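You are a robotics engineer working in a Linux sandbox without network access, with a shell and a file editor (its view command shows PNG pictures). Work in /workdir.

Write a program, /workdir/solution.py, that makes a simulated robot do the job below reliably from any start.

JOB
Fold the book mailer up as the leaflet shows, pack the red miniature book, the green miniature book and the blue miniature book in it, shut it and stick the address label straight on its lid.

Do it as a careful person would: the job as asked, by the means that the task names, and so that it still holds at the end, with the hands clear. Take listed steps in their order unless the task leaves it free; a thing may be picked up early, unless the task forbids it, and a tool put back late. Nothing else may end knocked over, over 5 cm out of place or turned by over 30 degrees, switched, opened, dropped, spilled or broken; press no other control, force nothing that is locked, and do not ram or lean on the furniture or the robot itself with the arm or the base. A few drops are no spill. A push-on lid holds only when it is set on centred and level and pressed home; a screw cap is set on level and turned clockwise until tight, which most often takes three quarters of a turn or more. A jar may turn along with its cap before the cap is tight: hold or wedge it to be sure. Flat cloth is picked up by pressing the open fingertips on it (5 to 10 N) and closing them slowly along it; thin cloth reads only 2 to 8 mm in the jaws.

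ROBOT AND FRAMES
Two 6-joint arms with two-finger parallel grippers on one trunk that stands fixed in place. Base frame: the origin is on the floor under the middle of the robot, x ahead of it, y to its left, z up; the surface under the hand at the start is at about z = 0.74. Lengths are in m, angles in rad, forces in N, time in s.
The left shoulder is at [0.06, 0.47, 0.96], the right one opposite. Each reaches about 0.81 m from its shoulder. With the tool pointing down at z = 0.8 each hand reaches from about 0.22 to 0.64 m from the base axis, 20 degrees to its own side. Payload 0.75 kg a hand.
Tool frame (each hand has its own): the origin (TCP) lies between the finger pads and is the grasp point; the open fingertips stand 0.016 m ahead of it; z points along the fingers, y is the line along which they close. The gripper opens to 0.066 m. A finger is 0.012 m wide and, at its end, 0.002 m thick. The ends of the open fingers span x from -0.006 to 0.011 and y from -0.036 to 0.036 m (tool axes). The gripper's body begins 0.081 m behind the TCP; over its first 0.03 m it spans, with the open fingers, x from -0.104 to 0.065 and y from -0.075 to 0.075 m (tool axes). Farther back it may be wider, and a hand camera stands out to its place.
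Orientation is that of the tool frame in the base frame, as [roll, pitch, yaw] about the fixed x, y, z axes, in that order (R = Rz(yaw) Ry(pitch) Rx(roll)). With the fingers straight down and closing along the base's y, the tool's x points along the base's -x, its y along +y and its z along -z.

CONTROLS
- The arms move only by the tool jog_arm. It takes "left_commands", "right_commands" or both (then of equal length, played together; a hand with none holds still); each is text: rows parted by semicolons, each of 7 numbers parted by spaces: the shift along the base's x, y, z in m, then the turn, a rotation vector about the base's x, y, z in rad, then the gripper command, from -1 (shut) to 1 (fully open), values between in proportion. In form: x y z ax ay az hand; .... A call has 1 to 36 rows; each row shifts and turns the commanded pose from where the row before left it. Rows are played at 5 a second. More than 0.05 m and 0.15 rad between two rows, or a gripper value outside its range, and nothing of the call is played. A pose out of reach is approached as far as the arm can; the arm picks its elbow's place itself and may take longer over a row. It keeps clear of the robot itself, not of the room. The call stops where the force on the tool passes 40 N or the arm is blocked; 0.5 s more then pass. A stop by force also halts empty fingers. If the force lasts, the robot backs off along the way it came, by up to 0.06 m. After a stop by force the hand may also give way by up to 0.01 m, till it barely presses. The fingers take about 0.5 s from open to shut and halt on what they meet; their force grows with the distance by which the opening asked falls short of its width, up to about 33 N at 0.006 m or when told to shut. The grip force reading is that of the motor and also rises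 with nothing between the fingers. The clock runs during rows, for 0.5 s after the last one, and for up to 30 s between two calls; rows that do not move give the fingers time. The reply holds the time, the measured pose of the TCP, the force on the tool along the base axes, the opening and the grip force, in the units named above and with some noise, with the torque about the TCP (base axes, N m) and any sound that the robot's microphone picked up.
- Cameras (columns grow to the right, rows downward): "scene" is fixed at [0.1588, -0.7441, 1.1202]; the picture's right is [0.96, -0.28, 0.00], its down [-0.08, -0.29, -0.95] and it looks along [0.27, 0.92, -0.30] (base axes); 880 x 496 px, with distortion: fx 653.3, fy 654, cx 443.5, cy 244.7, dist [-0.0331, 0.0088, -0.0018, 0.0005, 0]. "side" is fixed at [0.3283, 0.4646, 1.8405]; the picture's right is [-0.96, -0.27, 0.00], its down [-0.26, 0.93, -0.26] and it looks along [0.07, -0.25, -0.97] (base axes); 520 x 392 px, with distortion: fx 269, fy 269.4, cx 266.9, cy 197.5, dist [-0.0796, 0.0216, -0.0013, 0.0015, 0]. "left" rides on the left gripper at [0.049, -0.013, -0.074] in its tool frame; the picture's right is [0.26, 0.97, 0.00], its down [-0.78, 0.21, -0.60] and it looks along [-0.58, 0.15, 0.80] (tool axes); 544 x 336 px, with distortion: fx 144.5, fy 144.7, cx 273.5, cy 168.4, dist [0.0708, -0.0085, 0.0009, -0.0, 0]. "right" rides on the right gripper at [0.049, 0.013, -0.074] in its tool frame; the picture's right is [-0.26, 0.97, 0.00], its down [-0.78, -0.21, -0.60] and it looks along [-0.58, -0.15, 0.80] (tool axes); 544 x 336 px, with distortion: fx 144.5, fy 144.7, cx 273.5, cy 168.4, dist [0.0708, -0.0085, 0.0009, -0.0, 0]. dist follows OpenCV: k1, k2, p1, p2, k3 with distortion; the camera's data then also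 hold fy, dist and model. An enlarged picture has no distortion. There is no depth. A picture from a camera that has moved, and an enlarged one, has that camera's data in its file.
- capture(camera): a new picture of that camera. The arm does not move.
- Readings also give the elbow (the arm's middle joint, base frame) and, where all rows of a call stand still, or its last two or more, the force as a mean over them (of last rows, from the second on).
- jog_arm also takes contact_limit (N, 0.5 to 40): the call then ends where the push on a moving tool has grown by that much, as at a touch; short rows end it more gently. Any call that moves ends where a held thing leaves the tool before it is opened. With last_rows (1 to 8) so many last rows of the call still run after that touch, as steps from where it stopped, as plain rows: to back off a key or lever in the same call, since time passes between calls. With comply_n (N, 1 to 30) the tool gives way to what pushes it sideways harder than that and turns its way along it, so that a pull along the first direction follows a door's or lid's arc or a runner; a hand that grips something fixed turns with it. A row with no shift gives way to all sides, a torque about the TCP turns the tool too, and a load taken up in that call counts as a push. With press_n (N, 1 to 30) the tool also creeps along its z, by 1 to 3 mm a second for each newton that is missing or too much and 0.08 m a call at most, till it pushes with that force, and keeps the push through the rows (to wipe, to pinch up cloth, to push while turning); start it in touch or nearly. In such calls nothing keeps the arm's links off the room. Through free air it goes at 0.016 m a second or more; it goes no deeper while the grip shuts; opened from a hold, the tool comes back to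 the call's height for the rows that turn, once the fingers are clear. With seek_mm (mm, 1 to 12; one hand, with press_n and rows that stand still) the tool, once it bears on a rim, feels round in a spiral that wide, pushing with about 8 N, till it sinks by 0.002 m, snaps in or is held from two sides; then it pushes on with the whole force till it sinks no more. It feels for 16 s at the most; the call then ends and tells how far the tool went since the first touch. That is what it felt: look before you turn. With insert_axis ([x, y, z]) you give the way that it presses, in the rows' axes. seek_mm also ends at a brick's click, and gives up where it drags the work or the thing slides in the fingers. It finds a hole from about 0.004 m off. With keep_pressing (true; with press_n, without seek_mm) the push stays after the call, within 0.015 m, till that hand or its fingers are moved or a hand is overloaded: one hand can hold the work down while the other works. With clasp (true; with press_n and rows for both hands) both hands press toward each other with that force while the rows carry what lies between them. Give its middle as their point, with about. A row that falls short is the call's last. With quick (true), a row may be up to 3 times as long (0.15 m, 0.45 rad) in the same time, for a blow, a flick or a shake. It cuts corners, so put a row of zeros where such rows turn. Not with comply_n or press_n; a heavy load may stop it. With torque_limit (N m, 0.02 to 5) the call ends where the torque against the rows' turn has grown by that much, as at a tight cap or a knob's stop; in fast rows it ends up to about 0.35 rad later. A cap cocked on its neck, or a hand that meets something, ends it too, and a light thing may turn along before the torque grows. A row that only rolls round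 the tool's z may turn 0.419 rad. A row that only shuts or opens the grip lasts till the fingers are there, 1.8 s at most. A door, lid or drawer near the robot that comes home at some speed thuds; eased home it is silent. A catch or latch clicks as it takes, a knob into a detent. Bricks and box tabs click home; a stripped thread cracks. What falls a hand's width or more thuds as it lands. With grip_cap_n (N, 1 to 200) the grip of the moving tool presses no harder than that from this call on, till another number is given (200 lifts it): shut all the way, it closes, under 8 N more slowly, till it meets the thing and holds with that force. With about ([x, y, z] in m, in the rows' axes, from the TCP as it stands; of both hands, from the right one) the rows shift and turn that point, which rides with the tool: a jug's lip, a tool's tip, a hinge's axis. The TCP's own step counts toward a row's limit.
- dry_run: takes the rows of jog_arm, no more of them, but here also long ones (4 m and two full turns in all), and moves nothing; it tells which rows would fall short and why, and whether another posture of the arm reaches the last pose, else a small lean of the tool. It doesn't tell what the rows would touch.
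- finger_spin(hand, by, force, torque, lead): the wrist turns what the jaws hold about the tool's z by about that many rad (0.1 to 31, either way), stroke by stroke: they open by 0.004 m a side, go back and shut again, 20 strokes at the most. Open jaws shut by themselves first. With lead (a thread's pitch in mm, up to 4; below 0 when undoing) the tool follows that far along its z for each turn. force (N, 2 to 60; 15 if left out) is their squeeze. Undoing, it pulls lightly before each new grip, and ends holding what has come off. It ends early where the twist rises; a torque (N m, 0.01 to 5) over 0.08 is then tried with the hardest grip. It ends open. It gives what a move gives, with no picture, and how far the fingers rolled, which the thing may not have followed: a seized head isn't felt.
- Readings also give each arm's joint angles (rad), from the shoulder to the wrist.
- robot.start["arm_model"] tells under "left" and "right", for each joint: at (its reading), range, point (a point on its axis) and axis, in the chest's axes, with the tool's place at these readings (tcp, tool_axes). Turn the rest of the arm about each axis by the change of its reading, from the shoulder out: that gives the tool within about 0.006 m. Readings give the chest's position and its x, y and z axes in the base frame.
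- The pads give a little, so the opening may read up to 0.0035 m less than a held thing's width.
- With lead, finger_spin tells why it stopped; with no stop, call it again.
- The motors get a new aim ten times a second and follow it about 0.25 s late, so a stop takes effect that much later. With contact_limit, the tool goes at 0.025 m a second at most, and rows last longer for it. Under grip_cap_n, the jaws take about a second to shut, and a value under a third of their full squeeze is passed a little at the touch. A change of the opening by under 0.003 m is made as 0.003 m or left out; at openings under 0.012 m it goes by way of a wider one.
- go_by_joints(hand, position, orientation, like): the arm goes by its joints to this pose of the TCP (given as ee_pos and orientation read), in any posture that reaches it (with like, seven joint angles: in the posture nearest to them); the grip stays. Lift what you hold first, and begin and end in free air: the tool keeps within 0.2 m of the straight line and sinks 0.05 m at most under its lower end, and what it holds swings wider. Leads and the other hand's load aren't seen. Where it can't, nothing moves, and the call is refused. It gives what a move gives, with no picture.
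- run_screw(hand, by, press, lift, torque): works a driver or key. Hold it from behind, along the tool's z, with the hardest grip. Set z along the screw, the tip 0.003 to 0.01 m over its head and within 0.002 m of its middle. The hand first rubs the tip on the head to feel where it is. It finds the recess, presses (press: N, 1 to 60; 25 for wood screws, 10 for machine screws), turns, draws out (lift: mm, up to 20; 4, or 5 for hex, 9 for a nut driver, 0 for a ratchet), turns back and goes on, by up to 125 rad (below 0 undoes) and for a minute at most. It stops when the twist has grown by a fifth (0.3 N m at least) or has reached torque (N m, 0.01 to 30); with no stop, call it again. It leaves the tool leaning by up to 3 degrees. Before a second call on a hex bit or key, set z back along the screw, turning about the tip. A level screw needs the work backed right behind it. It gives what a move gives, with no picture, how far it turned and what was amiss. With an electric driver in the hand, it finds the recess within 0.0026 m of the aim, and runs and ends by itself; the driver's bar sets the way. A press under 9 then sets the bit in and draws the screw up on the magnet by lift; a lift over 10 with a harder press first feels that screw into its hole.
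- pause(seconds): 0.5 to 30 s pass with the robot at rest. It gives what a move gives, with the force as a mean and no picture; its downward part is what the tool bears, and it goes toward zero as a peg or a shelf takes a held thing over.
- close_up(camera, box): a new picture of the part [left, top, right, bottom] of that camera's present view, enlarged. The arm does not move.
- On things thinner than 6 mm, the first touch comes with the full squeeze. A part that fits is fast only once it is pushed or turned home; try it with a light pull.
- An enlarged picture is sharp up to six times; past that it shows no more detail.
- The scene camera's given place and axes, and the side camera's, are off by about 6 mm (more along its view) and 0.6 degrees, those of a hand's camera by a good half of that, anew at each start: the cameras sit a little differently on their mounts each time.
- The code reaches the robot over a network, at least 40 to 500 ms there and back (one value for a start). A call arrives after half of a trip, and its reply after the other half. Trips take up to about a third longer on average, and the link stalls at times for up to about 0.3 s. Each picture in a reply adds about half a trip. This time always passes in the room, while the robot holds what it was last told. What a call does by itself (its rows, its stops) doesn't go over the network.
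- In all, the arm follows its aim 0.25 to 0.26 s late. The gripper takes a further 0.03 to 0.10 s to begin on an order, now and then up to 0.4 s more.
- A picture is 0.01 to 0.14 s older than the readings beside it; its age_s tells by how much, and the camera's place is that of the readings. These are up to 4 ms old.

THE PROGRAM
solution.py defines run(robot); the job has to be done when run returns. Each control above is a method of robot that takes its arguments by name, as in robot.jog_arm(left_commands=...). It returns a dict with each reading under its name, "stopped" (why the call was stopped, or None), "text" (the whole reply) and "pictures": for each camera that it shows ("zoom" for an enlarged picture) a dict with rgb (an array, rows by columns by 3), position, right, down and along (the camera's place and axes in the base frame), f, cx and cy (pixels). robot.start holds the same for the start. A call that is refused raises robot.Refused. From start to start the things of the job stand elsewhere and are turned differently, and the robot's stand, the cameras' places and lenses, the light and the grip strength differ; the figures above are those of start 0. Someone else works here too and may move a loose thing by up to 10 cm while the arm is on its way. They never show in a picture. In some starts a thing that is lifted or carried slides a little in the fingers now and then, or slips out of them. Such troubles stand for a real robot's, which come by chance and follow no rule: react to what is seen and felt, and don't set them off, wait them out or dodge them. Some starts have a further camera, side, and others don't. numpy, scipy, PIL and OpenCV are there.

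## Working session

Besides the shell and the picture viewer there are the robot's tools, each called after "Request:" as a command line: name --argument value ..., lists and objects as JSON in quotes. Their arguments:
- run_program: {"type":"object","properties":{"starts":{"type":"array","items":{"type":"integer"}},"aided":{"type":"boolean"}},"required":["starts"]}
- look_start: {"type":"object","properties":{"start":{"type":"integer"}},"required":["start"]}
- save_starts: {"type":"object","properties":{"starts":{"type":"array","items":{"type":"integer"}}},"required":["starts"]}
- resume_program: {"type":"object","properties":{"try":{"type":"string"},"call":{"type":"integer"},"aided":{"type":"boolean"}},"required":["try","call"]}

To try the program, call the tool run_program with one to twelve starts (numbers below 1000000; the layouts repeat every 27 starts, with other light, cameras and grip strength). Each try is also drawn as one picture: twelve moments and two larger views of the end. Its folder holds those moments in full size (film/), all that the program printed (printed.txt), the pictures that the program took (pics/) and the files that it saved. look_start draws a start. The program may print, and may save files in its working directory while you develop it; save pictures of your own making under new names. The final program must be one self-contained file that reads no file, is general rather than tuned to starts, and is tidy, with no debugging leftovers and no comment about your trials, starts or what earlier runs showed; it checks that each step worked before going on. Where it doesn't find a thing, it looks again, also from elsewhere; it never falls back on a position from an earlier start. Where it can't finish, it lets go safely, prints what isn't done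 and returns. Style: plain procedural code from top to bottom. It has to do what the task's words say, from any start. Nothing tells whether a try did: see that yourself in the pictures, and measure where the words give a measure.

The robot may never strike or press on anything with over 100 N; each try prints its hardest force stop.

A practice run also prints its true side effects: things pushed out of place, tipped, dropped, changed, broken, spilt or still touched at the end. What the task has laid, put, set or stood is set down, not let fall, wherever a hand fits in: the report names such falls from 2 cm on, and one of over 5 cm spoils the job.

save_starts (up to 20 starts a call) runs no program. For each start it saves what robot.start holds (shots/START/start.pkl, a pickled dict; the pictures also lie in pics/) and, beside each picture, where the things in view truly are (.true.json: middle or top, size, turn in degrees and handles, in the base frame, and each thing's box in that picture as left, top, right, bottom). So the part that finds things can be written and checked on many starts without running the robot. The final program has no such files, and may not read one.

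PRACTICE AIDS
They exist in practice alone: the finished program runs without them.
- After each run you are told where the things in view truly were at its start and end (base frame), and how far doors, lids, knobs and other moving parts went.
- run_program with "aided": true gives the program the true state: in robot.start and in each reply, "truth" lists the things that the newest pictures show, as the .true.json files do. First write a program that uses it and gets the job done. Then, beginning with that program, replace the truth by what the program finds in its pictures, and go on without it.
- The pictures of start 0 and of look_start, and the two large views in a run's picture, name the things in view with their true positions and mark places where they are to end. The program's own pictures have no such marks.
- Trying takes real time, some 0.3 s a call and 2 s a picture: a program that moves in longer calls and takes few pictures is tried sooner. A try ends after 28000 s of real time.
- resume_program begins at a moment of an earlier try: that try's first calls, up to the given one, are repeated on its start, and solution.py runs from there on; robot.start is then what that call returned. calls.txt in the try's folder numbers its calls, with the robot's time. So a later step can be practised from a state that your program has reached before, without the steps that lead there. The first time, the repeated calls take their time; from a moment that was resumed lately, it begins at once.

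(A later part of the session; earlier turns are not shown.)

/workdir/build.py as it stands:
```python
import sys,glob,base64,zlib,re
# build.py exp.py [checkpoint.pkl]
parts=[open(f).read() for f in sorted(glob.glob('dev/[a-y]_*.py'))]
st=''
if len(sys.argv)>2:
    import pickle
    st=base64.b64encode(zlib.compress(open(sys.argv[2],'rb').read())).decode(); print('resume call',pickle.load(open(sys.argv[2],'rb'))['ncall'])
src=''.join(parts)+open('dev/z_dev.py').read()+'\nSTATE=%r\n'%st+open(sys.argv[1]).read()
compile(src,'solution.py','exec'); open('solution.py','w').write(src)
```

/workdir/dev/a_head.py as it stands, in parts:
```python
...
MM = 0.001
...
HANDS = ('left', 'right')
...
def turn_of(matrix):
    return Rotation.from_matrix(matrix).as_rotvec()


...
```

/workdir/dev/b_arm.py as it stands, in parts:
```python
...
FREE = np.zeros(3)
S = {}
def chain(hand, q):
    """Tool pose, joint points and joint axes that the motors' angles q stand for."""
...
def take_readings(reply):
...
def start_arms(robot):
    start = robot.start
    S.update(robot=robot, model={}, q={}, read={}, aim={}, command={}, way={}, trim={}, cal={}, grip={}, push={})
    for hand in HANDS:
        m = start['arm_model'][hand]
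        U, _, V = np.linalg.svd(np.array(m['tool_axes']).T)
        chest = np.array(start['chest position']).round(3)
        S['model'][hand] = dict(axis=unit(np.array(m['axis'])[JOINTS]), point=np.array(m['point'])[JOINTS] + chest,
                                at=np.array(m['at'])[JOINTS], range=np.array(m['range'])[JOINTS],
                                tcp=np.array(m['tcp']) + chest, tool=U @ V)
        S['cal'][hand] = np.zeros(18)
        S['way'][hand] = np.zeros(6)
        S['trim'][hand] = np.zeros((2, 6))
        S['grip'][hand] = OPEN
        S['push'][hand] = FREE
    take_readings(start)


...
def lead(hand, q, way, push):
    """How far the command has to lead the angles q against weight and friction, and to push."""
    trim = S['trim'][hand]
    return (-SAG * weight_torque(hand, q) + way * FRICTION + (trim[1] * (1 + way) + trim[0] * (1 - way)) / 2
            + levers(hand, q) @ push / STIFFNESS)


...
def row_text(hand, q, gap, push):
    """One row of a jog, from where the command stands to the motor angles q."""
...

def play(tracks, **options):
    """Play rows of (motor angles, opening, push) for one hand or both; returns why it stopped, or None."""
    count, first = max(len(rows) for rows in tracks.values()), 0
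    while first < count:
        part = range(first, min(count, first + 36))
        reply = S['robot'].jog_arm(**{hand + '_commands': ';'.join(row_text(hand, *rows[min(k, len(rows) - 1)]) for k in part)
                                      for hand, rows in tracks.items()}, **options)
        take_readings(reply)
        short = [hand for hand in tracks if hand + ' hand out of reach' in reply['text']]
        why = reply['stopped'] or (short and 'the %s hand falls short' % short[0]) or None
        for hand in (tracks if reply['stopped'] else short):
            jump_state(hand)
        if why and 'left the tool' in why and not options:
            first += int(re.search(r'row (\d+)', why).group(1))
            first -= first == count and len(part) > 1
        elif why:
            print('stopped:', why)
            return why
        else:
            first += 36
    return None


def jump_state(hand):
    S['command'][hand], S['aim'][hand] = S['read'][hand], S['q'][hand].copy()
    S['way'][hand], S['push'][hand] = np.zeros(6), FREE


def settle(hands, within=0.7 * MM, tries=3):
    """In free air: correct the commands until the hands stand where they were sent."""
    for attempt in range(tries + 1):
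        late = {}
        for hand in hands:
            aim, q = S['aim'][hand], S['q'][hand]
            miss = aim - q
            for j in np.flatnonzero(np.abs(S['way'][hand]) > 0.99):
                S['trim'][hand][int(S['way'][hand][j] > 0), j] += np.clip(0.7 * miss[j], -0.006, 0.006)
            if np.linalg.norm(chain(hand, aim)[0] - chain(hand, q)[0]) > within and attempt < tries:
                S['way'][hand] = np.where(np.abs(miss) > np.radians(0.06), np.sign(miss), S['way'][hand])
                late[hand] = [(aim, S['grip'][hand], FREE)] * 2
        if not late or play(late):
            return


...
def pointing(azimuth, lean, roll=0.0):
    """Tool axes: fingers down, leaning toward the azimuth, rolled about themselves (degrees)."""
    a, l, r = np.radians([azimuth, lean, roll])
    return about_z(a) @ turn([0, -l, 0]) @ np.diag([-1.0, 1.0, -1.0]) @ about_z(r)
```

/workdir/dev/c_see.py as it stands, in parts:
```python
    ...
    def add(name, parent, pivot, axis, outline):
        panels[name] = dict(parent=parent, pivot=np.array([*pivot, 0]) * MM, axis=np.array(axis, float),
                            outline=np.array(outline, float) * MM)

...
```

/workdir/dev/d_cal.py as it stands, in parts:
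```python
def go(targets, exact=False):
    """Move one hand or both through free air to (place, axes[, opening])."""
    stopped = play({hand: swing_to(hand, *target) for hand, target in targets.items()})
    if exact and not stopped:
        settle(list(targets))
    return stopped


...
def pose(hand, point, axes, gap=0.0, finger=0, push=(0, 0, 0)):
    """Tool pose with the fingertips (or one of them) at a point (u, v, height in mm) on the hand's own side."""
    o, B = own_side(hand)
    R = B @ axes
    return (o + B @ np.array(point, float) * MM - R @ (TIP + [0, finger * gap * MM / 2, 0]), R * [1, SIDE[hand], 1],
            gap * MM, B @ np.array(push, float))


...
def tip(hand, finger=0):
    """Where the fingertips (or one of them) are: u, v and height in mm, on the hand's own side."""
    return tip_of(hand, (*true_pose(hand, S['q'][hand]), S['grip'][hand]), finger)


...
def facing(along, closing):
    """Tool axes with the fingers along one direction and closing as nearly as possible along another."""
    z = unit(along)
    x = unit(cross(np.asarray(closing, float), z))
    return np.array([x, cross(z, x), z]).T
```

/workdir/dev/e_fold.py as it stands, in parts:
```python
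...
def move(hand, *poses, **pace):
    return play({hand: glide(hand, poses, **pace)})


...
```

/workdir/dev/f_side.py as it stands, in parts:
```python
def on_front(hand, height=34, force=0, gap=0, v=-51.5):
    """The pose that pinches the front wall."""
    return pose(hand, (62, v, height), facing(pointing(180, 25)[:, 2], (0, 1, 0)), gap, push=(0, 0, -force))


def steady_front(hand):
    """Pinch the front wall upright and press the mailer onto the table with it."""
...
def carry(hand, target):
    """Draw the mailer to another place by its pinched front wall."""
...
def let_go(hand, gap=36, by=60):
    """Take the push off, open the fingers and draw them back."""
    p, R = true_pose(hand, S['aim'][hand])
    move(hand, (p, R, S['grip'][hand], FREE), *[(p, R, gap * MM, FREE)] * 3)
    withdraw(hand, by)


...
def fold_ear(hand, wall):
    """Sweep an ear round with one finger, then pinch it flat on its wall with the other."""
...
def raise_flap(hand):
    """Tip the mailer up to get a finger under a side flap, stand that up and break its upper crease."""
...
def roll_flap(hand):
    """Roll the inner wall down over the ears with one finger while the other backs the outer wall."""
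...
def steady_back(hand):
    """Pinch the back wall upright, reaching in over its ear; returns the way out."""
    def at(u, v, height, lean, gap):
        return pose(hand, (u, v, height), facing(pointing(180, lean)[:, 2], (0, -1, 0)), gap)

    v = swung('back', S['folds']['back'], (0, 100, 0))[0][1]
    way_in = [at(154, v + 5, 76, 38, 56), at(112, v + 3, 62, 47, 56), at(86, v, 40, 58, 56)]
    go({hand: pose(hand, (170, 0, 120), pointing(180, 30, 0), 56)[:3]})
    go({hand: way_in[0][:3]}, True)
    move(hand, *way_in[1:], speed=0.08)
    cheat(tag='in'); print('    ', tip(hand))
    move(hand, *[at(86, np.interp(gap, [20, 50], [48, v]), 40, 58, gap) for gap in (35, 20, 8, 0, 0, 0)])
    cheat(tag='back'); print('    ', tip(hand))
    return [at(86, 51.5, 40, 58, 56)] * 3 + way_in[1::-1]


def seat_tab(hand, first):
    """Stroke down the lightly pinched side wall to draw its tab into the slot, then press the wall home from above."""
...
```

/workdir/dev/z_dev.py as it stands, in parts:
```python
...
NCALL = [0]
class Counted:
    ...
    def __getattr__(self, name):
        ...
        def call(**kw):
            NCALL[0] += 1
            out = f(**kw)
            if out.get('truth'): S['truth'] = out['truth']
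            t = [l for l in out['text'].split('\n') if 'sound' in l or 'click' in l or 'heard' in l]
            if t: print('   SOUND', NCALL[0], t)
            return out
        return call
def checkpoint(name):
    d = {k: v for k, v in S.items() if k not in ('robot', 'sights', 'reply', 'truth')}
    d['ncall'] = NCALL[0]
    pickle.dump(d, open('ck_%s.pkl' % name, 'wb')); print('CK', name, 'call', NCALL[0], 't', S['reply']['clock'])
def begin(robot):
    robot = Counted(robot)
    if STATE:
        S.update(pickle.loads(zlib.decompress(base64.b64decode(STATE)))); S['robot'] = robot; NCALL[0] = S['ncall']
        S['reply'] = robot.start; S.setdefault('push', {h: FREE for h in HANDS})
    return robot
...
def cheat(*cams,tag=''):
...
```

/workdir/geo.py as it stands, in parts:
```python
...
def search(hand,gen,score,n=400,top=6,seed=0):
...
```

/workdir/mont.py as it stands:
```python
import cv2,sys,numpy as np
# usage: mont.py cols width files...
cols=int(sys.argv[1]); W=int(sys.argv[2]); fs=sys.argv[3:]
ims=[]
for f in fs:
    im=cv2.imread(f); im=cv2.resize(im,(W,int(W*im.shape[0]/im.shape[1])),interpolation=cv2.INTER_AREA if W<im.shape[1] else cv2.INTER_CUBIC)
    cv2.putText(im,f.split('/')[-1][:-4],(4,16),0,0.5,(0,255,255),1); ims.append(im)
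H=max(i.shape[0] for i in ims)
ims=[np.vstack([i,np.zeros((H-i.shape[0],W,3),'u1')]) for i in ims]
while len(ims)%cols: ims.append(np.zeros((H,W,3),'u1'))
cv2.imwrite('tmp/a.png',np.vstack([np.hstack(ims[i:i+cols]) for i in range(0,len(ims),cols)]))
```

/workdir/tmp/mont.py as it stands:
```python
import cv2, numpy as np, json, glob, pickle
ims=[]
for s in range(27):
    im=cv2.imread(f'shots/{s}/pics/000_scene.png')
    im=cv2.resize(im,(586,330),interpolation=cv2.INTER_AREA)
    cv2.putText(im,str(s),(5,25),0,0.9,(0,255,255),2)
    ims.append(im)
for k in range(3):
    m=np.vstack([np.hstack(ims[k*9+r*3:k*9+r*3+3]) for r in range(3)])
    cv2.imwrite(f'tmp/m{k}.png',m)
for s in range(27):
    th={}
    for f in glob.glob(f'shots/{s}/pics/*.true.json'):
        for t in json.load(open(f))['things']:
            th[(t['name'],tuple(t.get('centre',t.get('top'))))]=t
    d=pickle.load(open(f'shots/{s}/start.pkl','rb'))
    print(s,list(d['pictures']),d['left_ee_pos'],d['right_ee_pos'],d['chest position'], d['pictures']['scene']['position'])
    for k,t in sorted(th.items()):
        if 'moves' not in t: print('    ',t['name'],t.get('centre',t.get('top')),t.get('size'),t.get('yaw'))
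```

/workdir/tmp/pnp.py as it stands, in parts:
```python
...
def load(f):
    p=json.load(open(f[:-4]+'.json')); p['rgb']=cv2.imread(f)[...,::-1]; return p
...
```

```bash
cd /workdir && ls runs/056_start15/pics runs/056_start15/film; python3 mont.py 3 500 $(ls runs/056_start15/pics/*zoom.png | tail -8 | head -6)
```

```text
runs/056_start15/film:
00_266s.png
01_266s.png
02_280s.png
03_280s.png
04_280s.png
05_296s.png
06_296s.png
07_312s.png
08_312s.png
09_312s.png
10_321s.png
11_321s.png

runs/056_start15/pics:
183_zoom.json
183_zoom.png
189_zoom.json
189_zoom.png
191_zoom.json
191_zoom.png
194_zoom.json
194_zoom.png
203_zoom.json
203_zoom.png
205_zoom.json
205_zoom.png
207_zoom.json
207_zoom.png
210_zoom.json
210_zoom.png
213_zoom.json
213_zoom.png
216_zoom.json
216_zoom.png
```

View /workdir/tmp/a.png

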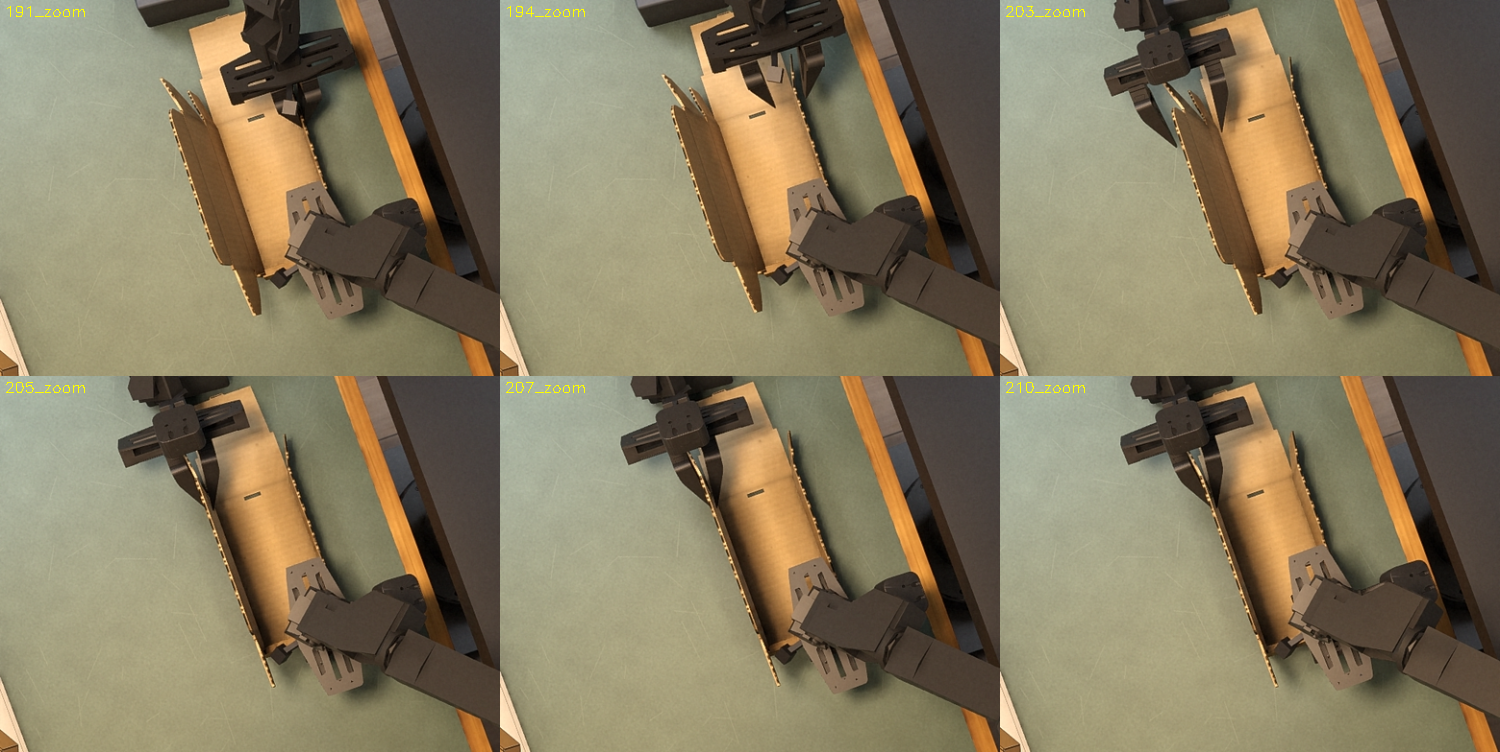

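```bash
cd /workdir
sed -i 's/return pose(hand, (62, v, height)/return pose(hand, (52, v, height)/' dev/f_side.py
cat >> dev/z_dev.py <<'E'
def lagq(h): print('    ',h,'tip',tip(h),'lag',np.degrees(S['aim'][h]-S['q'][h]),'q',np.degrees(S['q'][h]).round(),'F',S['reply'][h+'_wrist_force'])
E
cat > exp/e25.py <<'E'
def run(robot):
    robot=begin(robot)
    lagq('right')
    out=steady_back('right'); lagq('right'); move('right',*out,speed=.08)
    go({'right':pose('right',(200,-20,130),pointing(180,30,0),56)[:3]})
    steady_front('left'); cheat(tag='held')
    carry('left',np.array([.37,.16,-np.pi/2])); cheat(tag='carried')
    fold_ear('right','back'); cheat(tag='be')
    fold_ear('right','front'); cheat(tag='fe'); checkpoint('ears')
    raise_flap('right'); cheat(tag='raised'); checkpoint('raised')
    roll_flap('right'); seat_tab('right',False); cheat(tag='free'); checkpoint('right')
E
sed -i "s/cheat(tag='in'); print('    ', tip(hand))/cheat(tag='in'); lagq(hand)/" dev/f_side.py
python3 build.py exp/e25.py runs/056_start15/ck_left.pkl && python3 mock.py -q
```

```text
resume call 171
17 fold_ear:859 14 stand right 21 plate
time 81.59999999999997Traceback (most recent call last):
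  File "solution.py", line 929, in seat_tab
    move(hand, *[astride(hand, 34, 0)] * 5)
    ~~~~^^^^^^^^^^^^^^^^^^^^^^^^^^^^^^^^^^^
  File "solution.py", line 632, in move
    return play({hand: glide(hand, poses, **pace)})
                       ~~~~~^^^^^^^^^^^^^^^^^^^^^
  File "solution.py", line 243, in glide
    raise Trouble('the %s hand cannot reach %s' % (hand, np.round(p, 3)))
sol.Trouble: the right hand cannot reach [0.3 0.1 0.8]
```

```bash
cd /workdir && sed -i "s/    roll_flap('right'); seat_tab/    carry('left',np.array([.37,.08,-np.pi\/2])); cheat(tag='carried'); roll_flap('right'); seat_tab/" exp/e25.py && python3 build.py exp/e25.py runs/056_start15/ck_left.pkl && python3 mock.py -q
```

```text
resume call 171
17 fold_ear:859 14 stand right 21 plate
time 99.99999999999997
```

Request:
resume_program --try "runs/056_start15" --call 171 --aided true

```text
start 15: the program ran to its end; ended at 448 s after 67 calls; force stops 2, the hardest at 48 N; side effects: none; picture: runs/057_start15/film.png
truly, at the start (base frame, m): book mailer middle [0.338, 0.037, 0.741], turned -91.0 degrees; miniature book middle [0.586, 0.341, 0.76], turned 4.0 degrees; book mailer inside top [0.342, 0.036, 0.743], turned -91.0 degrees; miniature book middle [0.572, 0.448, 0.76], turned 7.0 degrees; miniature book middle [0.559, 0.555, 0.76], turned 10.0 degrees; address label middle [0.358, -0.263, 0.815], turned -94.0 degrees; book mailer back wall middle [0.422, 0.036, 0.741], turned to -0.0 degrees (shut 90.0, open 0.0); book mailer right outer wall middle [0.337, -0.098, 0.741], turned to -0.0 degrees (shut 90.0, open 0.0); book mailer front wall middle [0.256, 0.037, 0.741], turned to 0.0 degrees (shut 90.0, open 0.0); book mailer right back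 ear middle [0.419, -0.087, 0.741], turned to 0.0 degrees (shut 90.0, open 0.0); book mailer right front ear middle [0.256, -0.085, 0.741], turned to -0.0 degrees (shut 90.0, open 0.0); book mailer right wall top middle [0.337, -0.133, 0.741], turned to -0.0 degrees (shut 90.0, open 0.0); book mailer lid middle [0.503, 0.035, 0.741], turned to -0.0 degrees (shut 90.0, open 0.0); book mailer right inner wall middle [0.336, -0.167, 0.741], turned to -0.0 degrees (shut 90.0, open 0.0); book mailer right lid wing middle [0.502, -0.08, 0.741], turned to 0.0 degrees (shut 90.0, open 0.0); book mailer left outer wall middle [0.34, 0.172, 0.741], turned to -0.0 degrees (shut 90.0, open 0.0)
truly, at the end (base frame, m): book mailer middle [0.38, 0.084, 0.741], turned -90.0 degrees; miniature book middle [0.586, 0.341, 0.76], turned 4.0 degrees; book mailer inside top [0.384, 0.084, 0.743], turned -90.0 degrees; miniature book middle [0.572, 0.448, 0.76], turned 7.0 degrees; miniature book middle [0.559, 0.555, 0.76], turned 10.0 degrees; address label middle [0.358, -0.263, 0.815], turned -94.0 degrees; book mailer left wall top middle [0.38, 0.184, 0.805], turned to 90.0 degrees (shut 90.0, open 0.0); book mailer left front ear middle [0.351, 0.184, 0.771], turned to 89.5 degrees (shut 90.0, open 0.0); book mailer left inner wall middle [0.38, 0.18, 0.774], turned to 89.4 degrees (shut 90.0, open 0.0); book mailer left outer wall middle [0.38, 0.187, 0.773], turned to 89.6 degrees (shut 90.0, open 0.0); book mailer right front ear middle [0.339, -0.036, 0.772], turned to 27.8 degrees (shut 90.0, open 0.0); book mailer left lid wing middle [0.435, 0.198, 0.854], turned to 0.8 degrees (shut 90.0, open 0.0); book mailer left back ear middle [0.41, 0.184, 0.772], turned to 89.5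 degrees (shut 90.0, open 0.0); book mailer right lid wing middle [0.441, -0.031, 0.854], turned to -15.0 degrees (shut 90.0, open 0.0); book mailer front wall middle [0.328, 0.084, 0.773], turned to 90.1 degrees (shut 90.0, open 0.0); book mailer lid middle [0.435, 0.083, 0.854], turned to -1.2 degrees (shut 90.0, open 0.0)
truly, parts that move: book mailer back wall turns from 90 (shut) to 0 (open) degrees: -0 at the start, -0 to 91.2 on the way, 88.6 at the end; book mailer right outer wall turns from 90 (shut) to 0 (open) degrees: -0 at the start, -0.1 to 2.9 on the way, 0.2 at the end; book mailer front wall turns from 90 (shut) to 0 (open) degrees: 0 at the start, 0 to 91.2 on the way, 90.1 at the end; book mailer right back ear turns from 90 (shut) to 0 (open) degrees: 0 at the start, -13.5 to 29.2 on the way, 8.5 at the end; book mailer right front ear turns from 90 (shut) to 0 (open) degrees: -0 at the start, -13.3 to 125.6 on the way, 27.8 at the end; book mailer right wall top turns from 90 (shut) to 0 (open) degrees: -0 at the start, -0 to 11.6 on the way, 11.6 at the end; book mailer lid turns from 90 (shut) to 0 (open) degrees: -0 at the start, -2.9 to 1.8 on the way, -1.2 at the end; book mailer right inner wall turns from 90 (shut) to 0 (open) degrees: -0 at the start, -0 to 8.2 on the way, 8.2 at the end
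     right tip [154.   68.4  93.5] lag [  0.1  -0.1   5.9   8.7  -5.4 -10.2] q [ 31.  32.  93.  44.  47. -89.] F [9.9, 6.1, -5.5]
  in B=89 F=89 LBE=90 LFE=90 LI=89 LO=90 LT=90 RBE=-12 RFE=-13 RW=-14 | [375.8  40.7 -90.6]
     right tip [79.9 64.2 61.6] lag [-0.3  2.   3.6  8.5  1.1 -9.4] q [  33.   43.   93.   84.   44. -125.] F [-8.6, -6.1, 5.3]
  back B=90 F=89 LBE=90 LFE=90 LI=89 LO=90 LT=90 RBE=-5 RFE=-13 RW=-8 | [385.9  41.7 -91.7]
     [87.9 50.2 49.6]
     right tip [87.9 50.2 49.6] lag [ -0.2   1.9   2.4   8.8   3.2 -10. ] q [  34.   42.   96.   85.   42. -125.] F [9.5, 5.9, -2.1]
  held B=90 F=89 LBE=90 LFE=90 LI=89 LO=90 LT=90 RBE=-5 RFE=-13 RW=-14 | [395.1  40.7 -92.8]
  carried B=90 F=90 LBE=90 LFE=90 LI=89 LO=90 LT=90 RBE=-5 RFE=-13 RW=-14 | [371.4 163.5 -91.4]
  be B=90 F=90 LBE=90 LFE=90 LI=89 LO=90 LT=90 L=7 RBE=8 RFE=-13 RW=-15 | [359.9 159.4 -97.6]
  fe B=91 F=91 LBE=90 LFE=90 LI=89 LO=90 LT=90 RBE=8 RFE=68 RW=-15 | [385.  182.8 -80.7]
CK ears call 211 t 394.2
stopped: the right hand falls short
  raised B=90 F=91 LBE=90 LFE=90 LI=89 LO=90 LT=90 RBE=8 RFE=68 RW=-15 | [381.3 187.7 -81.2]
CK raised call 218 t 412.0
  carried B=89 F=90 LBE=90 LFE=90 LI=89 LO=90 LT=90 L=-3 RBE=8 RFE=68 RW=-15 | [383.2  89.8 -87.9]
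  170 B=88 F=91 LBE=90 LFE=90 LI=89 LO=90 LT=90 RBE=8 RFE=85 RW=-15 | [382.2  88.  -88.1]
  full B=89 F=91 LBE=90 LFE=90 LI=89 LO=90 LT=90 L=-3 RBE=8 RFE=90 RW=-15 | [382.1  88.  -88.2]
     0.0 15.7 [ 98.8 -17.4  54.9]
stopped: stopped in row 3 (right hand): the force on the tool passed its limit at 48 N (the readings are from after the stop); the commanded pose is now the measured one
  dragged B=88 F=90 LBE=90 LFE=90 LI=89 LO=90 LT=90 RBE=8 RFE=69 RW=-15 | [381.8  86.6 -89.1]
     [ 99.5 -15.3  54.7]
  off B=89 F=90 LBE=90 LFE=90 LI=89 LO=90 LT=90 L=-2 RBE=8 RFE=28 RW=-15 | [379.2  84.3 -90.5]
stopped: stopped in row 7 (right hand): the force on the tool passed its limit at 42 N (the readings are from after the stop); the commanded pose is now the measured one
  pressed B=89 F=90 LBE=90 LFE=90 LI=89 LO=90 LT=90 RBE=8 RFE=28 RW=-15 | [379.4  84.1 -90.2]
  free B=89 F=90 LBE=90 LFE=90 LI=89 LO=90 LT=90 RBE=8 RFE=28 RW=-15 | [379.9  83.6 -90.1]
CK right call 238 t 447.6
```

```bash
cd /workdir && python3 - <<'E'
import pickle,glob,numpy as np
np.set_printoptions(precision=1,suppress=True,linewidth=200)
for f in sorted(glob.glob('runs/0[3-5]*/ck_*.pkl')):
    d=pickle.load(open(f,'rb'))
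    print(f[5:],d['ncall'],*[np.degrees(d['aim'][h]-d['q'][h]) for h in('left','right')])
print(pickle.load(open('shots/15/start.pkl','rb'))['text'][:1500])
E
```

```text
030_start15/ck_front.pkl 79 [-0.1 -0.7  0.6  0.5  0.  -0.2] [-0.3 -0.2 -0.   0.3 -0.  -0.6]
030_start15/ck_slid.pkl 59 [-0.  -0.2  0.2  0.1  0.5 -0.1] [-0.3 -0.3  0.1  0.4  0.  -0.5]
031_start15/ck_back.pkl 49 [ 0.   0.1  0.2 -0.5 -0.4  0.8] [ 0.   0.1  0.3  0.1 -0.2 -0.2]
031_start15/ck_front.pkl 77 [-0.  -0.9  1.   0.7 -0.1 -0.8] [-0.3  0.  -0.6  0.1  0.7 -0. ]
031_start15/ck_slid.pkl 57 [-0.1 -0.4  0.1  0.2  0.2  0.2] [ 0.1 -0.1  0.  -0.1  0.1  0.3]
033_start15/ck_front.pkl 76 [-0.1 -0.  -0.  -0.1  0.6 -0. ] [ 0.3 -0.1 -0.1 -0.4  0.1  0.4]
034_start15/ck_front.pkl 76 [ 0.1 -0.6  0.3 -0.   0.1  0.1] [ 0.7 -0.8  1.2  0.6  0.3 -0.4]
034_start15/ck_slid.pkl 57 [ 0.  -0.5 -0.1 -0.   0.4  0.2] [ 0.   0.1 -0.3 -0.2  0.1  0.5]
034_start15/ck_walls.pkl 95 [ 0.2 -0.2  0.3  0.2 -0.3 -0.3] [-0.2  0.1  0.3 -0.3  0.3 -0. ]
035_start15/ck_front.pkl 84 [-0.  -0.4  0.5  0.1  0.1 -0.1] [ 0.1 -0.3  0.3  0.5  0.2 -0.1]
036_start15/ck_walls.pkl 105 [ 0.3  0.1 -0.3 -0.   0.  -0.2] [ 0.4 -0.1  0.5  0.5 -0.7 -0.3]
037_start15/ck_ears.pkl 134 [ 0.1 -0.1  0.1  0.2 -0.3 -0.3] [ 0.4 -0.5  1.   0.2 -0.1  0.2]
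037_start15/ck_left.pkl 166 [0.1 0.5 0.2 0.  0.6 0. ] [ 0.5 -0.6  1.2  0.7 -0.1 -0.8]
037_start15/ck_raised.pkl 148 [ 0.2  0.2  0.4 -0.   0.1 -0. ] [ 0.5 -0.5  0.9  0.1  0.1 -0. ]
038_start15/ck_down.pkl 155 [ 0.2  0.2  0.3 -0.   0.2  0.1] [ 0.4 -0.5  1.   0.6  0.  -0.7]
038_start15/ck_left.pkl 185 [ 0.1  0.7  1.2 -0.1  0.4 -0.1] [ 0.1  1.3  0.2 -0.   1.2  0.6]
039_start15/ck_down.pkl 171 [ 0.  -0.2  0.2 -0.2 -0.   0.8] [-0.1  0.6 -0.4  0.1  0.6 -0.1]
039_start15/ck_held.pkl 161 [ 0.2  0.7  0.1  0.1 -0.1 -0. ] [-0.1  0.3 -0.2 -0.2  0.5 -0.1]
039_start15/ck_left.pkl 174 [ 0.  -0.2  0.1 -0.2  0.2  0.8] [-0.1  0.6 -0.5  0.1  0.6 -0. ]
040_start15/ck_down.pkl 167 [-0.1 -0.3  0.4  0.   0.4 -0.1] [ 0.1  0.2 -0.5  1.   0.5 -0.2]
040_start15/ck_ears.pkl 145 [ 2.2 -1.  -0.7  0.1 -0.3  0.2] [ 3.2  0.5 -0.5  0.7  0.4 -0.5]
040_start15/ck_held.pkl 115 [ 0.1  0.4 -0.7  0.4  0.4 -0.4] [-0.   0.1 -0.2  0.6  0.5  0. ]
040_start15/ck_left.pkl 170 [-0.1 -0.3  0.4 -0.2  0.1 -0. ] [ 0.1  0.2 -0.5  1.   0.5 -0.1]
040_start15/ck_raised.pkl 157 [ 0.1 -0.2  0.4  0.2 -0.1 -0.7] [ 0.1  0.2 -0.5  1.   0.6 -0.2]
041_start15/ck_fe.pkl 130 [ 0.2 -0.1  0.   0.8 -0.  -1. ] [ 0.1 -0.5  0.2 -0.2  0.  -0. ]
041_start15/ck_held.pkl 139 [ 0.3  0.2 -0.3  0.7  0.1 -0.8] [-0.   0.3 -0.6 -0.1  0.2  0.1]
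042_start15/ck_down.pkl 160 [-0.2  0.1 -0.1  0.7  0.1 -0.5] [ 0.2  0.3 -0.5  0.7  0.5 -0.2]
042_start15/ck_ears.pkl 136 [-0.   0.2  0.4  0.4 -0.2 -1. ] [ 0.2  0.4 -0.5  0.9  0.6 -0.6]
042_start15/ck_left.pkl 163 [-0.3  0.1 -0.   0.7  0.  -0.5] [ 0.2  0.3 -0.5  0.7  0.5 -0.2]
042_start15/ck_raised.pkl 150 [ 0.1  0.   0.3  0.7 -0.1 -0.4] [ 0.2  0.3 -0.5  0.9  0.6 -0.4]
043_start15/ck_down.pkl 152 [ 0.3  0.1  0.7  0.2 -0.4 -0.4] [ 0.3  0.1  0.1 -0.6  0.   0.6]
043_start15/ck_ears.pkl 132 [-0.   0.2  0.3  0.2  0.  -0.7] [-0.   0.   0.3 -0.2  0.1 -0.3]
043_start15/ck_left.pkl 155 [ 0.2 -0.1  0.6 -0.3  0.1  0.2] [ 0.3  0.1  0.1 -0.6  0.   0.6]
043_start15/ck_raised.pkl 142 [-0.1 -0.5  0.2 -0.2  0.3 -0.1] [ 0.3  0.1  0.1 -0.5  0.   0.7]
044_start15/ck_pressed.pkl 164 [ 0.1  0.7  0.1  0.1 -0.7 -0.3] [ 0.2  0.   0.1 -0.5  0.2  0.8]
045_start15/ck_pressed.pkl 174 [-0.  -0.  -0.2 -0.2 -0.1  0.2] [ 0.2  0.1  0.1 -0.5  0.2  0.7]
046_start15/ck_down.pkl 156 [ 0.3  0.2  0.4  0.   0.  -0.2] [ 0.3  0.1  0.  -0.5  0.1  0.6]
046_start15/ck_left.pkl 159 [ 0.2  0.1  0.3 -0.3 -0.   0.3] [ 0.2  0.1  0.  -0.5  0.1  0.6]
047_start15/ck_down.pkl 148 [-0.5 -0.4  0.3  0.3  1.3 -0.8] [ 1.   0.8  3.8  1.  -0.3 -2.7]
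047_start15/ck_ears.pkl 134 [-0.   0.4  0.1  0.5  0.  -0.8] [ 0.2  0.3 -0.2 -0.3  0.3  0.2]
047_start15/ck_raised.pkl 142 [-1.8  0.2  0.1 -0.5  0.9 -0.6] [ 1.4  0.2 -0.2  0.1  0.8 -1.9]
048_start15/ck_down.pkl 148 [ 0.8 -0.1  0.2  0.5 -0.3 -0.4] [-0.9  3.2 -0.2 -0.9  0.5 -0.1]
048_start15/ck_raised.pkl 142 [-0.4  0.2  0.2  0.5 -0.2 -0.9] [ 0.2  0.3 -0.3 -0.5  0.6  0.3]
049_start15/ck_both.pkl 168 [ 0.1  0.1  0.  -0.2  0.5  0.2] [ 0.1  0.  -0.6  0.2  0.2  0.1]
049_start15/ck_pressed.pkl 174 [ 0.3  0.2  0.5 -0.1 -0.4 -0. ] [-0.4  0.1 -0.9  0.5  0.5  0.2]
050_start15/ck_left.pkl 183 [-0.2 -0.4  0.2  0.2 -0.2  0.1] [ 0.   0.7 -0.7 -0.3  0.2  0.3]
052_start15/ck_left.pkl 165 [-0.   0.4  0.7 -0.1  0.   0.4] [  0.    0.4   5.1   8.8  -4.8 -10.2]
052_start15/ck_raised.pkl 141 [ 0.1 -0.4  0.8  0.1 -0.2 -0.5] [ 0.2  0.2 -0.2 -1.   0.3  1.2]
052_start15/ck_rolled.pkl 148 [ 0.4  0.5  0.3 -0.1  0.2  0.1] [ 0.1  0.2 -0.2 -0.6  0.4  0.9]
052_start15/ck_seated.pkl 160 [ 0.6  0.7  0.2  0.1 -0.   0.3] [ -0.2   2.    3.9   9.6   2.  -11.3]
054_start15/ck_left.pkl 160 [-0.1  0.2  0.7 -0.   0.4 -0.1] [ 0.1  1.4  1.8 -1.1  0.1  0.4]
055_start15/ck_left.pkl 162 [-0.1  0.5  0.8  0.1 -0.2 -0.1] [ 0.2  1.3  1.5 -1.4  0.1  0.9]
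056_start15/ck_left.pkl 171 [ 0.1  0.6  0.1 -0.1  0.8  0.5] [  0.1  -0.1   5.9   8.7  -5.4 -10.2]
057_start15/ck_ears.pkl 211 [ 1.8  0.6  0.1  2.  -0.8 -3.4] [  0.9   2.7   0.6  19.3   2.8 -19.9]
057_start15/ck_raised.pkl 218 [ 0.1  0.6  0.   2.6 -1.4 -2. ] [0. 0. 0. 0. 0. 0.]
057_start15/ck_right.pkl 238 [ 2.3  1.1  0.6 -0.2 -2.  -1. ] [-0.2  1.2 -0.4 -0.4 -0.9  0.3]
clock: 0.0
left_ee_pos: [0.3882, 0.3541, 1.0745]
left_orientation: [3.135, -0.014, -3.141]
left_wrist_force: [-0.1, -0.4, 1.1]
left_moment: [0.02, 0.0, -0.01]
left_finger_gap: 0.066
left_finger_force: 0.0
left_joint angles: [0.34, -0.028, 0.0, 1.555, -0.002, 1.63, 0.339]
left_elbow: [0.1089, 0.4531, 1.2619]
right_ee_pos: [0.3522, -0.0078, 0.9834]
right_orientation: [-3.126, -0.011, -3.138]
right_wrist_force: [-1.5, -1.1, -0.1]
right_moment: [-0.06, -0.01, 0.0]
right_finger_gap: 0.066
right_finger_force: 0.2
right_joint angles: [1.007, 0.794, 0.0, 0.592, 0.002, 1.775, 1.002]
right_elbow: [0.1968, -0.2539, 1.1281]
chest position: [0.0001, 0.0001, 0.96]
chest axes: [[1.0, -0.0004, 0.0], [0.0004, 1.0, 0.0], [0.0, 0.0, 1.0]]
```

```bash
cd /workdir && python3 - <<'E'
s=open('dev/z_dev.py').read()
s=s.replace("""            t = [l for l in out['text'].split('\\n') if 'sound' in l or 'click' in l or 'heard' in l]
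            if t: print('   SOUND', NCALL[0], t)""","""            t = [l[:200] for l in out['text'].split('\\n') if l and not re.match(r'(clock|left_|right_|chest)', l)]
            if t and name not in ('capture', 'close_up'): print('   TEXT', NCALL[0], t)""")
open('dev/z_dev.py','w').write(s)
E
cat > exp/e24.py <<'E'
def run(robot):
    robot=begin(robot); h='right'
    let_go(h); lagq(h)
    go({h: pose(h, (170, 0, 120), pointing(180, 30, 0), 56)[:3]}); lagq(h)
    go({h: pose(h, (154, 66, 76), facing(pointing(180, 38)[:, 2], (0, -1, 0)), 56)[:3]}); lagq(h)
E
python3 build.py exp/e24.py runs/052_start15/ck_rolled.pkl && python3 mock.py -v
```

```text
resume call 148
0 let_go:837 5  r[54, 35, 98, 29, 30, 120]
1 withdraw:638 3  r[52, 25, 102, 26, 36, 122]
     right tip [ 87.3 -54.1  88.4] lag [0. 0. 0. 0. 0. 0.] q [ 52.  25. 102.  26.  36. 122.] F [0. 0. 0.]
2 run:1049 28  r[37, 18, 108, 37, 41, -80]
     right tip [170.  -0. 120.] lag [0. 0. 0. 0. 0. 0.] q [ 37.  18. 108.  37.  41. -80.] F [0. 0. 0.]
3 run:1050 5  r[31, 32, 98, 52, 42, -98]
     right tip [154.  66.  76.] lag [0. 0. 0. 0. 0. 0.] q [ 31.  32.  98.  52.  42. -98.] F [0. 0. 0.]
time 11.399999999999991
```

Request:
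resume_program --try "runs/052_start15" --call 148

```text
start 15: the program ran to its end; ended at 295 s after 4 calls; force stops 0; side effects: parcel left side is still touched; parcel left inner is still touched; picture: runs/058_start15/film.png
truly, at the start (base frame, m): book mailer middle [0.338, 0.037, 0.741], turned -91.0 degrees; miniature book middle [0.586, 0.341, 0.76], turned 4.0 degrees; book mailer inside top [0.342, 0.036, 0.743], turned -91.0 degrees; miniature book middle [0.572, 0.448, 0.76], turned 7.0 degrees; miniature book middle [0.559, 0.555, 0.76], turned 10.0 degrees; address label middle [0.358, -0.263, 0.815], turned -94.0 degrees; book mailer back wall middle [0.422, 0.036, 0.741], turned to -0.0 degrees (shut 90.0, open 0.0); book mailer right outer wall middle [0.337, -0.098, 0.741], turned to -0.0 degrees (shut 90.0, open 0.0); book mailer front wall middle [0.256, 0.037, 0.741], turned to 0.0 degrees (shut 90.0, open 0.0); book mailer right back ear middle [0.419, -0.087, 0.741], turned to 0.0 degrees (shut 90.0, open 0.0); book mailer right front ear middle [0.256, -0.085, 0.741], turned to -0.0 degrees (shut 90.0, open 0.0); book mailer right wall top middle [0.337, -0.133, 0.741], turned to -0.0 degrees (shut 90.0, open 0.0); book mailer lid middle [0.503, 0.035, 0.741], turned to -0.0 degrees (shut 90.0, open 0.0); book mailer right inner wall middle [0.336, -0.167, 0.741], turned to -0.0 degrees (shut 90.0, open 0.0); book mailer right lid wing middle [0.502, -0.08, 0.741], turned to 0.0 degrees (shut 90.0, open 0.0); book mailer left outer wall middle [0.34, 0.172, 0.741], turned to -0.0 degrees (shut 90.0, open 0.0)
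truly, at the end (base frame, m): book mailer middle [0.37, 0.04, 0.742], turned -90.0 degrees; miniature book middle [0.586, 0.341, 0.76], turned 4.0 degrees; book mailer inside top [0.374, 0.04, 0.744], turned -90.0 degrees; miniature book middle [0.572, 0.448, 0.76], turned 7.0 degrees; miniature book middle [0.559, 0.555, 0.76], turned 10.0 degrees; address label middle [0.358, -0.263, 0.815], turned -94.0 degrees; book mailer left front ear middle [0.339, 0.14, 0.775], turned to 89.5 degrees (shut 90.0, open 0.0); book mailer left wall top middle [0.372, 0.14, 0.806], turned to 69.3 degrees (shut 90.0, open 0.0); book mailer left inner wall middle [0.371, 0.137, 0.777], turned to 110.7 degrees (shut 90.0, open 0.0); book mailer left outer wall middle [0.371, 0.143, 0.774], turned to 90.0 degrees (shut 90.0, open 0.0); book mailer right lid wing middle [0.45, -0.074, 0.851], turned to -23.6 degrees (shut 90.0, open 0.0); book mailer left back ear middle [0.406, 0.139, 0.775], turned to 89.8 degrees (shut 90.0, open 0.0); book mailer right back ear middle [0.431, -0.083, 0.77], turned to -13.5 degrees (shut 90.0, open 0.0); book mailer left lid wing middle [0.442, 0.154, 0.853], turned to 0.9 degrees (shut 90.0, open 0.0); book mailer front wall middle [0.316, 0.04, 0.774], turned to 83.2 degrees (shut 90.0, open 0.0); book mailer back wall middle [0.427, 0.039, 0.773], turned to 80.6 degrees (shut 90.0, open 0.0)
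truly, parts that move: book mailer back wall turns from 90 (shut) to 0 (open) degrees: -0 at the start, -0 to 80.6 on the way, 80.6 at the end; book mailer right outer wall turns from 90 (shut) to 0 (open) degrees: -0 at the start, -0 to 0.5 on the way, 0.4 at the end; book mailer front wall turns from 90 (shut) to 0 (open) degrees: 0 at the start, 0 to 89.9 on the way, 83.2 at the end; book mailer right back ear turns from 90 (shut) to 0 (open) degrees: 0 at the start, -13.5 to 0 on the way, -13.5 at the end; book mailer right front ear turns from 90 (shut) to 0 (open) degrees: -0 at the start, -13.3 to -0 on the way, -13.3 at the end; book mailer right wall top turns from 90 (shut) to 0 (open) degrees: -0 at the start, -0 to 0.1 on the way, 0.1 at the end; book mailer lid turns from 90 (shut) to 0 (open) degrees: -0 at the start, -0 to -0 on the way, -0 at the end; book mailer right inner wall turns from 90 (shut) to 0 (open) degrees: -0 at the start, -0 to -0 on the way, -0 at the end
   TEXT 149 ["right joints allow a turn about the tool's z of: [0.873, -5.061]"]
   TEXT 150 ["right joints allow a turn about the tool's z of: [0.873, -5.061]"]
     right tip [ 75.8 -43.2 111.3] lag [ 0.4  1.3  1.9 -1.  -0.1  0.5] q [ 52.  24. 100.  27.  36. 121.] F [7.4, 9.5, -5.0]
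   TEXT 151 ["right joints allow a turn about the tool's z of: [4.189, -1.745]"]
     right tip [159.8   7.8 142.3] lag [-0.7 -1.   7.6  6.4 -7.7 -7.4] q [ 38.  19. 100.  30.  49. -72.] F [10.1, 7.1, -1.6]
   TEXT 152 ["right joints allow a turn about the tool's z of: [4.538, -1.396]"]
     right tip [144.5  72.2  97.6] lag [ -0.9  -0.1   6.7   8.8  -5.8 -10.1] q [ 32.  32.  91.  44.  48. -88.] F [-9.9, -7.0, 3.0]
```

```bash
cd /workdir
python3 - <<'E'
s=open('dev/b_arm.py').read()
i=s.index("def play("); j=s.index("def settle(")
s=s[:i]+'''def play(tracks, **options):
    """Play rows of (motor angles, opening, push) for one hand or both; returns why it stopped, or None."""
    count, first = max(len(rows) for rows in tracks.values()), 0
    while first < count:
        part = range(first, min(count, first + 36))
        playing = dict(tracks)
        for hand in S['reset'] if not options else ():
            playing.setdefault(hand, [(S['aim'][hand], S['grip'][hand], S['push'][hand])])
        reply = S['robot'].jog_arm(**{hand + '_commands': ';'.join(row_text(hand, *rows[min(k, len(rows) - 1)]) for k in part)
                                      for hand, rows in playing.items()}, **options)
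        take_readings(reply)
        S['reset'] -= set(playing)
        short = [hand for hand in playing if hand + ' hand out of reach' in reply['text']]
        why = reply['stopped'] or (short and 'the %s hand falls short' % short[0]) or None
        for hand in (HANDS if reply['stopped'] else short):
            S['command'][hand] = S['read'][hand]
            if hand in tracks or hand in short:
                S['aim'][hand], S['way'][hand], S['push'][hand] = S['q'][hand].copy(), np.zeros(6), FREE
            else:
                S['reset'].add(hand)
        if why and 'left the tool' in why:
            first += int(re.search(r'row (\\d+)', why).group(1))
            first -= first == count and len(part) > 1
        elif why:
            print('stopped:', why)
            return why
        else:
            first += 36
    return None


def catch_up(hands):
    """In free air: where a hand stands far from its aim, its command is not what was reckoned, so take it anew."""
    late = {}
    for hand in hands:
        aim, q = S['aim'][hand], S['q'][hand]
        (p, R), (P, Q) = chain(hand, q)[:2], chain(hand, aim)[:2]
        if np.linalg.norm(p - P) > 7 * MM or np.linalg.norm(turn_of(R @ Q.T)) > np.radians(2):
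            print('   catch up', hand, (p - P) * 1000, np.degrees(turn_of(R @ Q.T)))
            S['command'][hand] = chain(hand, q + lead(hand, q, S['way'][hand], FREE))[:2]
            S['aim'][hand] = q.copy()
            late[hand] = [(aim, S['grip'][hand], FREE)] * 3
    return play(late) if late else None


'''+s[j:]
s=s.replace("grip={}, push={})","grip={}, push={}, reset=set())")
open('dev/b_arm.py','w').write(s)
s=open('dev/d_cal.py').read()
s=s.replace("for hand, target in targets.items()})\n","for hand, target in targets.items()}) or catch_up(targets)\n",1)
open('dev/d_cal.py','w').write(s)
s=open('dev/z_dev.py').read()
s=s.replace("S.setdefault('push', {h: FREE for h in HANDS})","S.setdefault('push', {h: FREE for h in HANDS}); S.setdefault('reset', set())")
s=s.replace("(clock|left_|right_|chest)","(clock|left_|right_|chest|\\w+ joints allow)")
open('dev/z_dev.py','w').write(s)
E
cat > exp/e25.py <<'E'
def run(robot):
    robot=begin(robot)
    go({'right':pose('right',(200,-20,130),pointing(180,30,0),56)[:3]}); lagq('right')
    steady_front('left'); cheat(tag='held')
    carry('left',np.array([.37,.16,-np.pi/2])); cheat(tag='carried')
    fold_ear('right','back'); cheat(tag='be')
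    fold_ear('right','front'); cheat(tag='fe'); checkpoint('ears')
    raise_flap('right'); cheat(tag='raised'); checkpoint('raised')
    carry('left',np.array([.37,.08,-np.pi/2])); cheat(tag='carried')
    roll_flap('right'); seat_tab('right',False); cheat(tag='free'); checkpoint('right')
E
python3 build.py exp/e25.py runs/056_start15/ck_left.pkl && python3 mock.py -q
```

```text
resume call 171
12 fold_ear:876 14 stand right 21 plate
time 89.79999999999995
```

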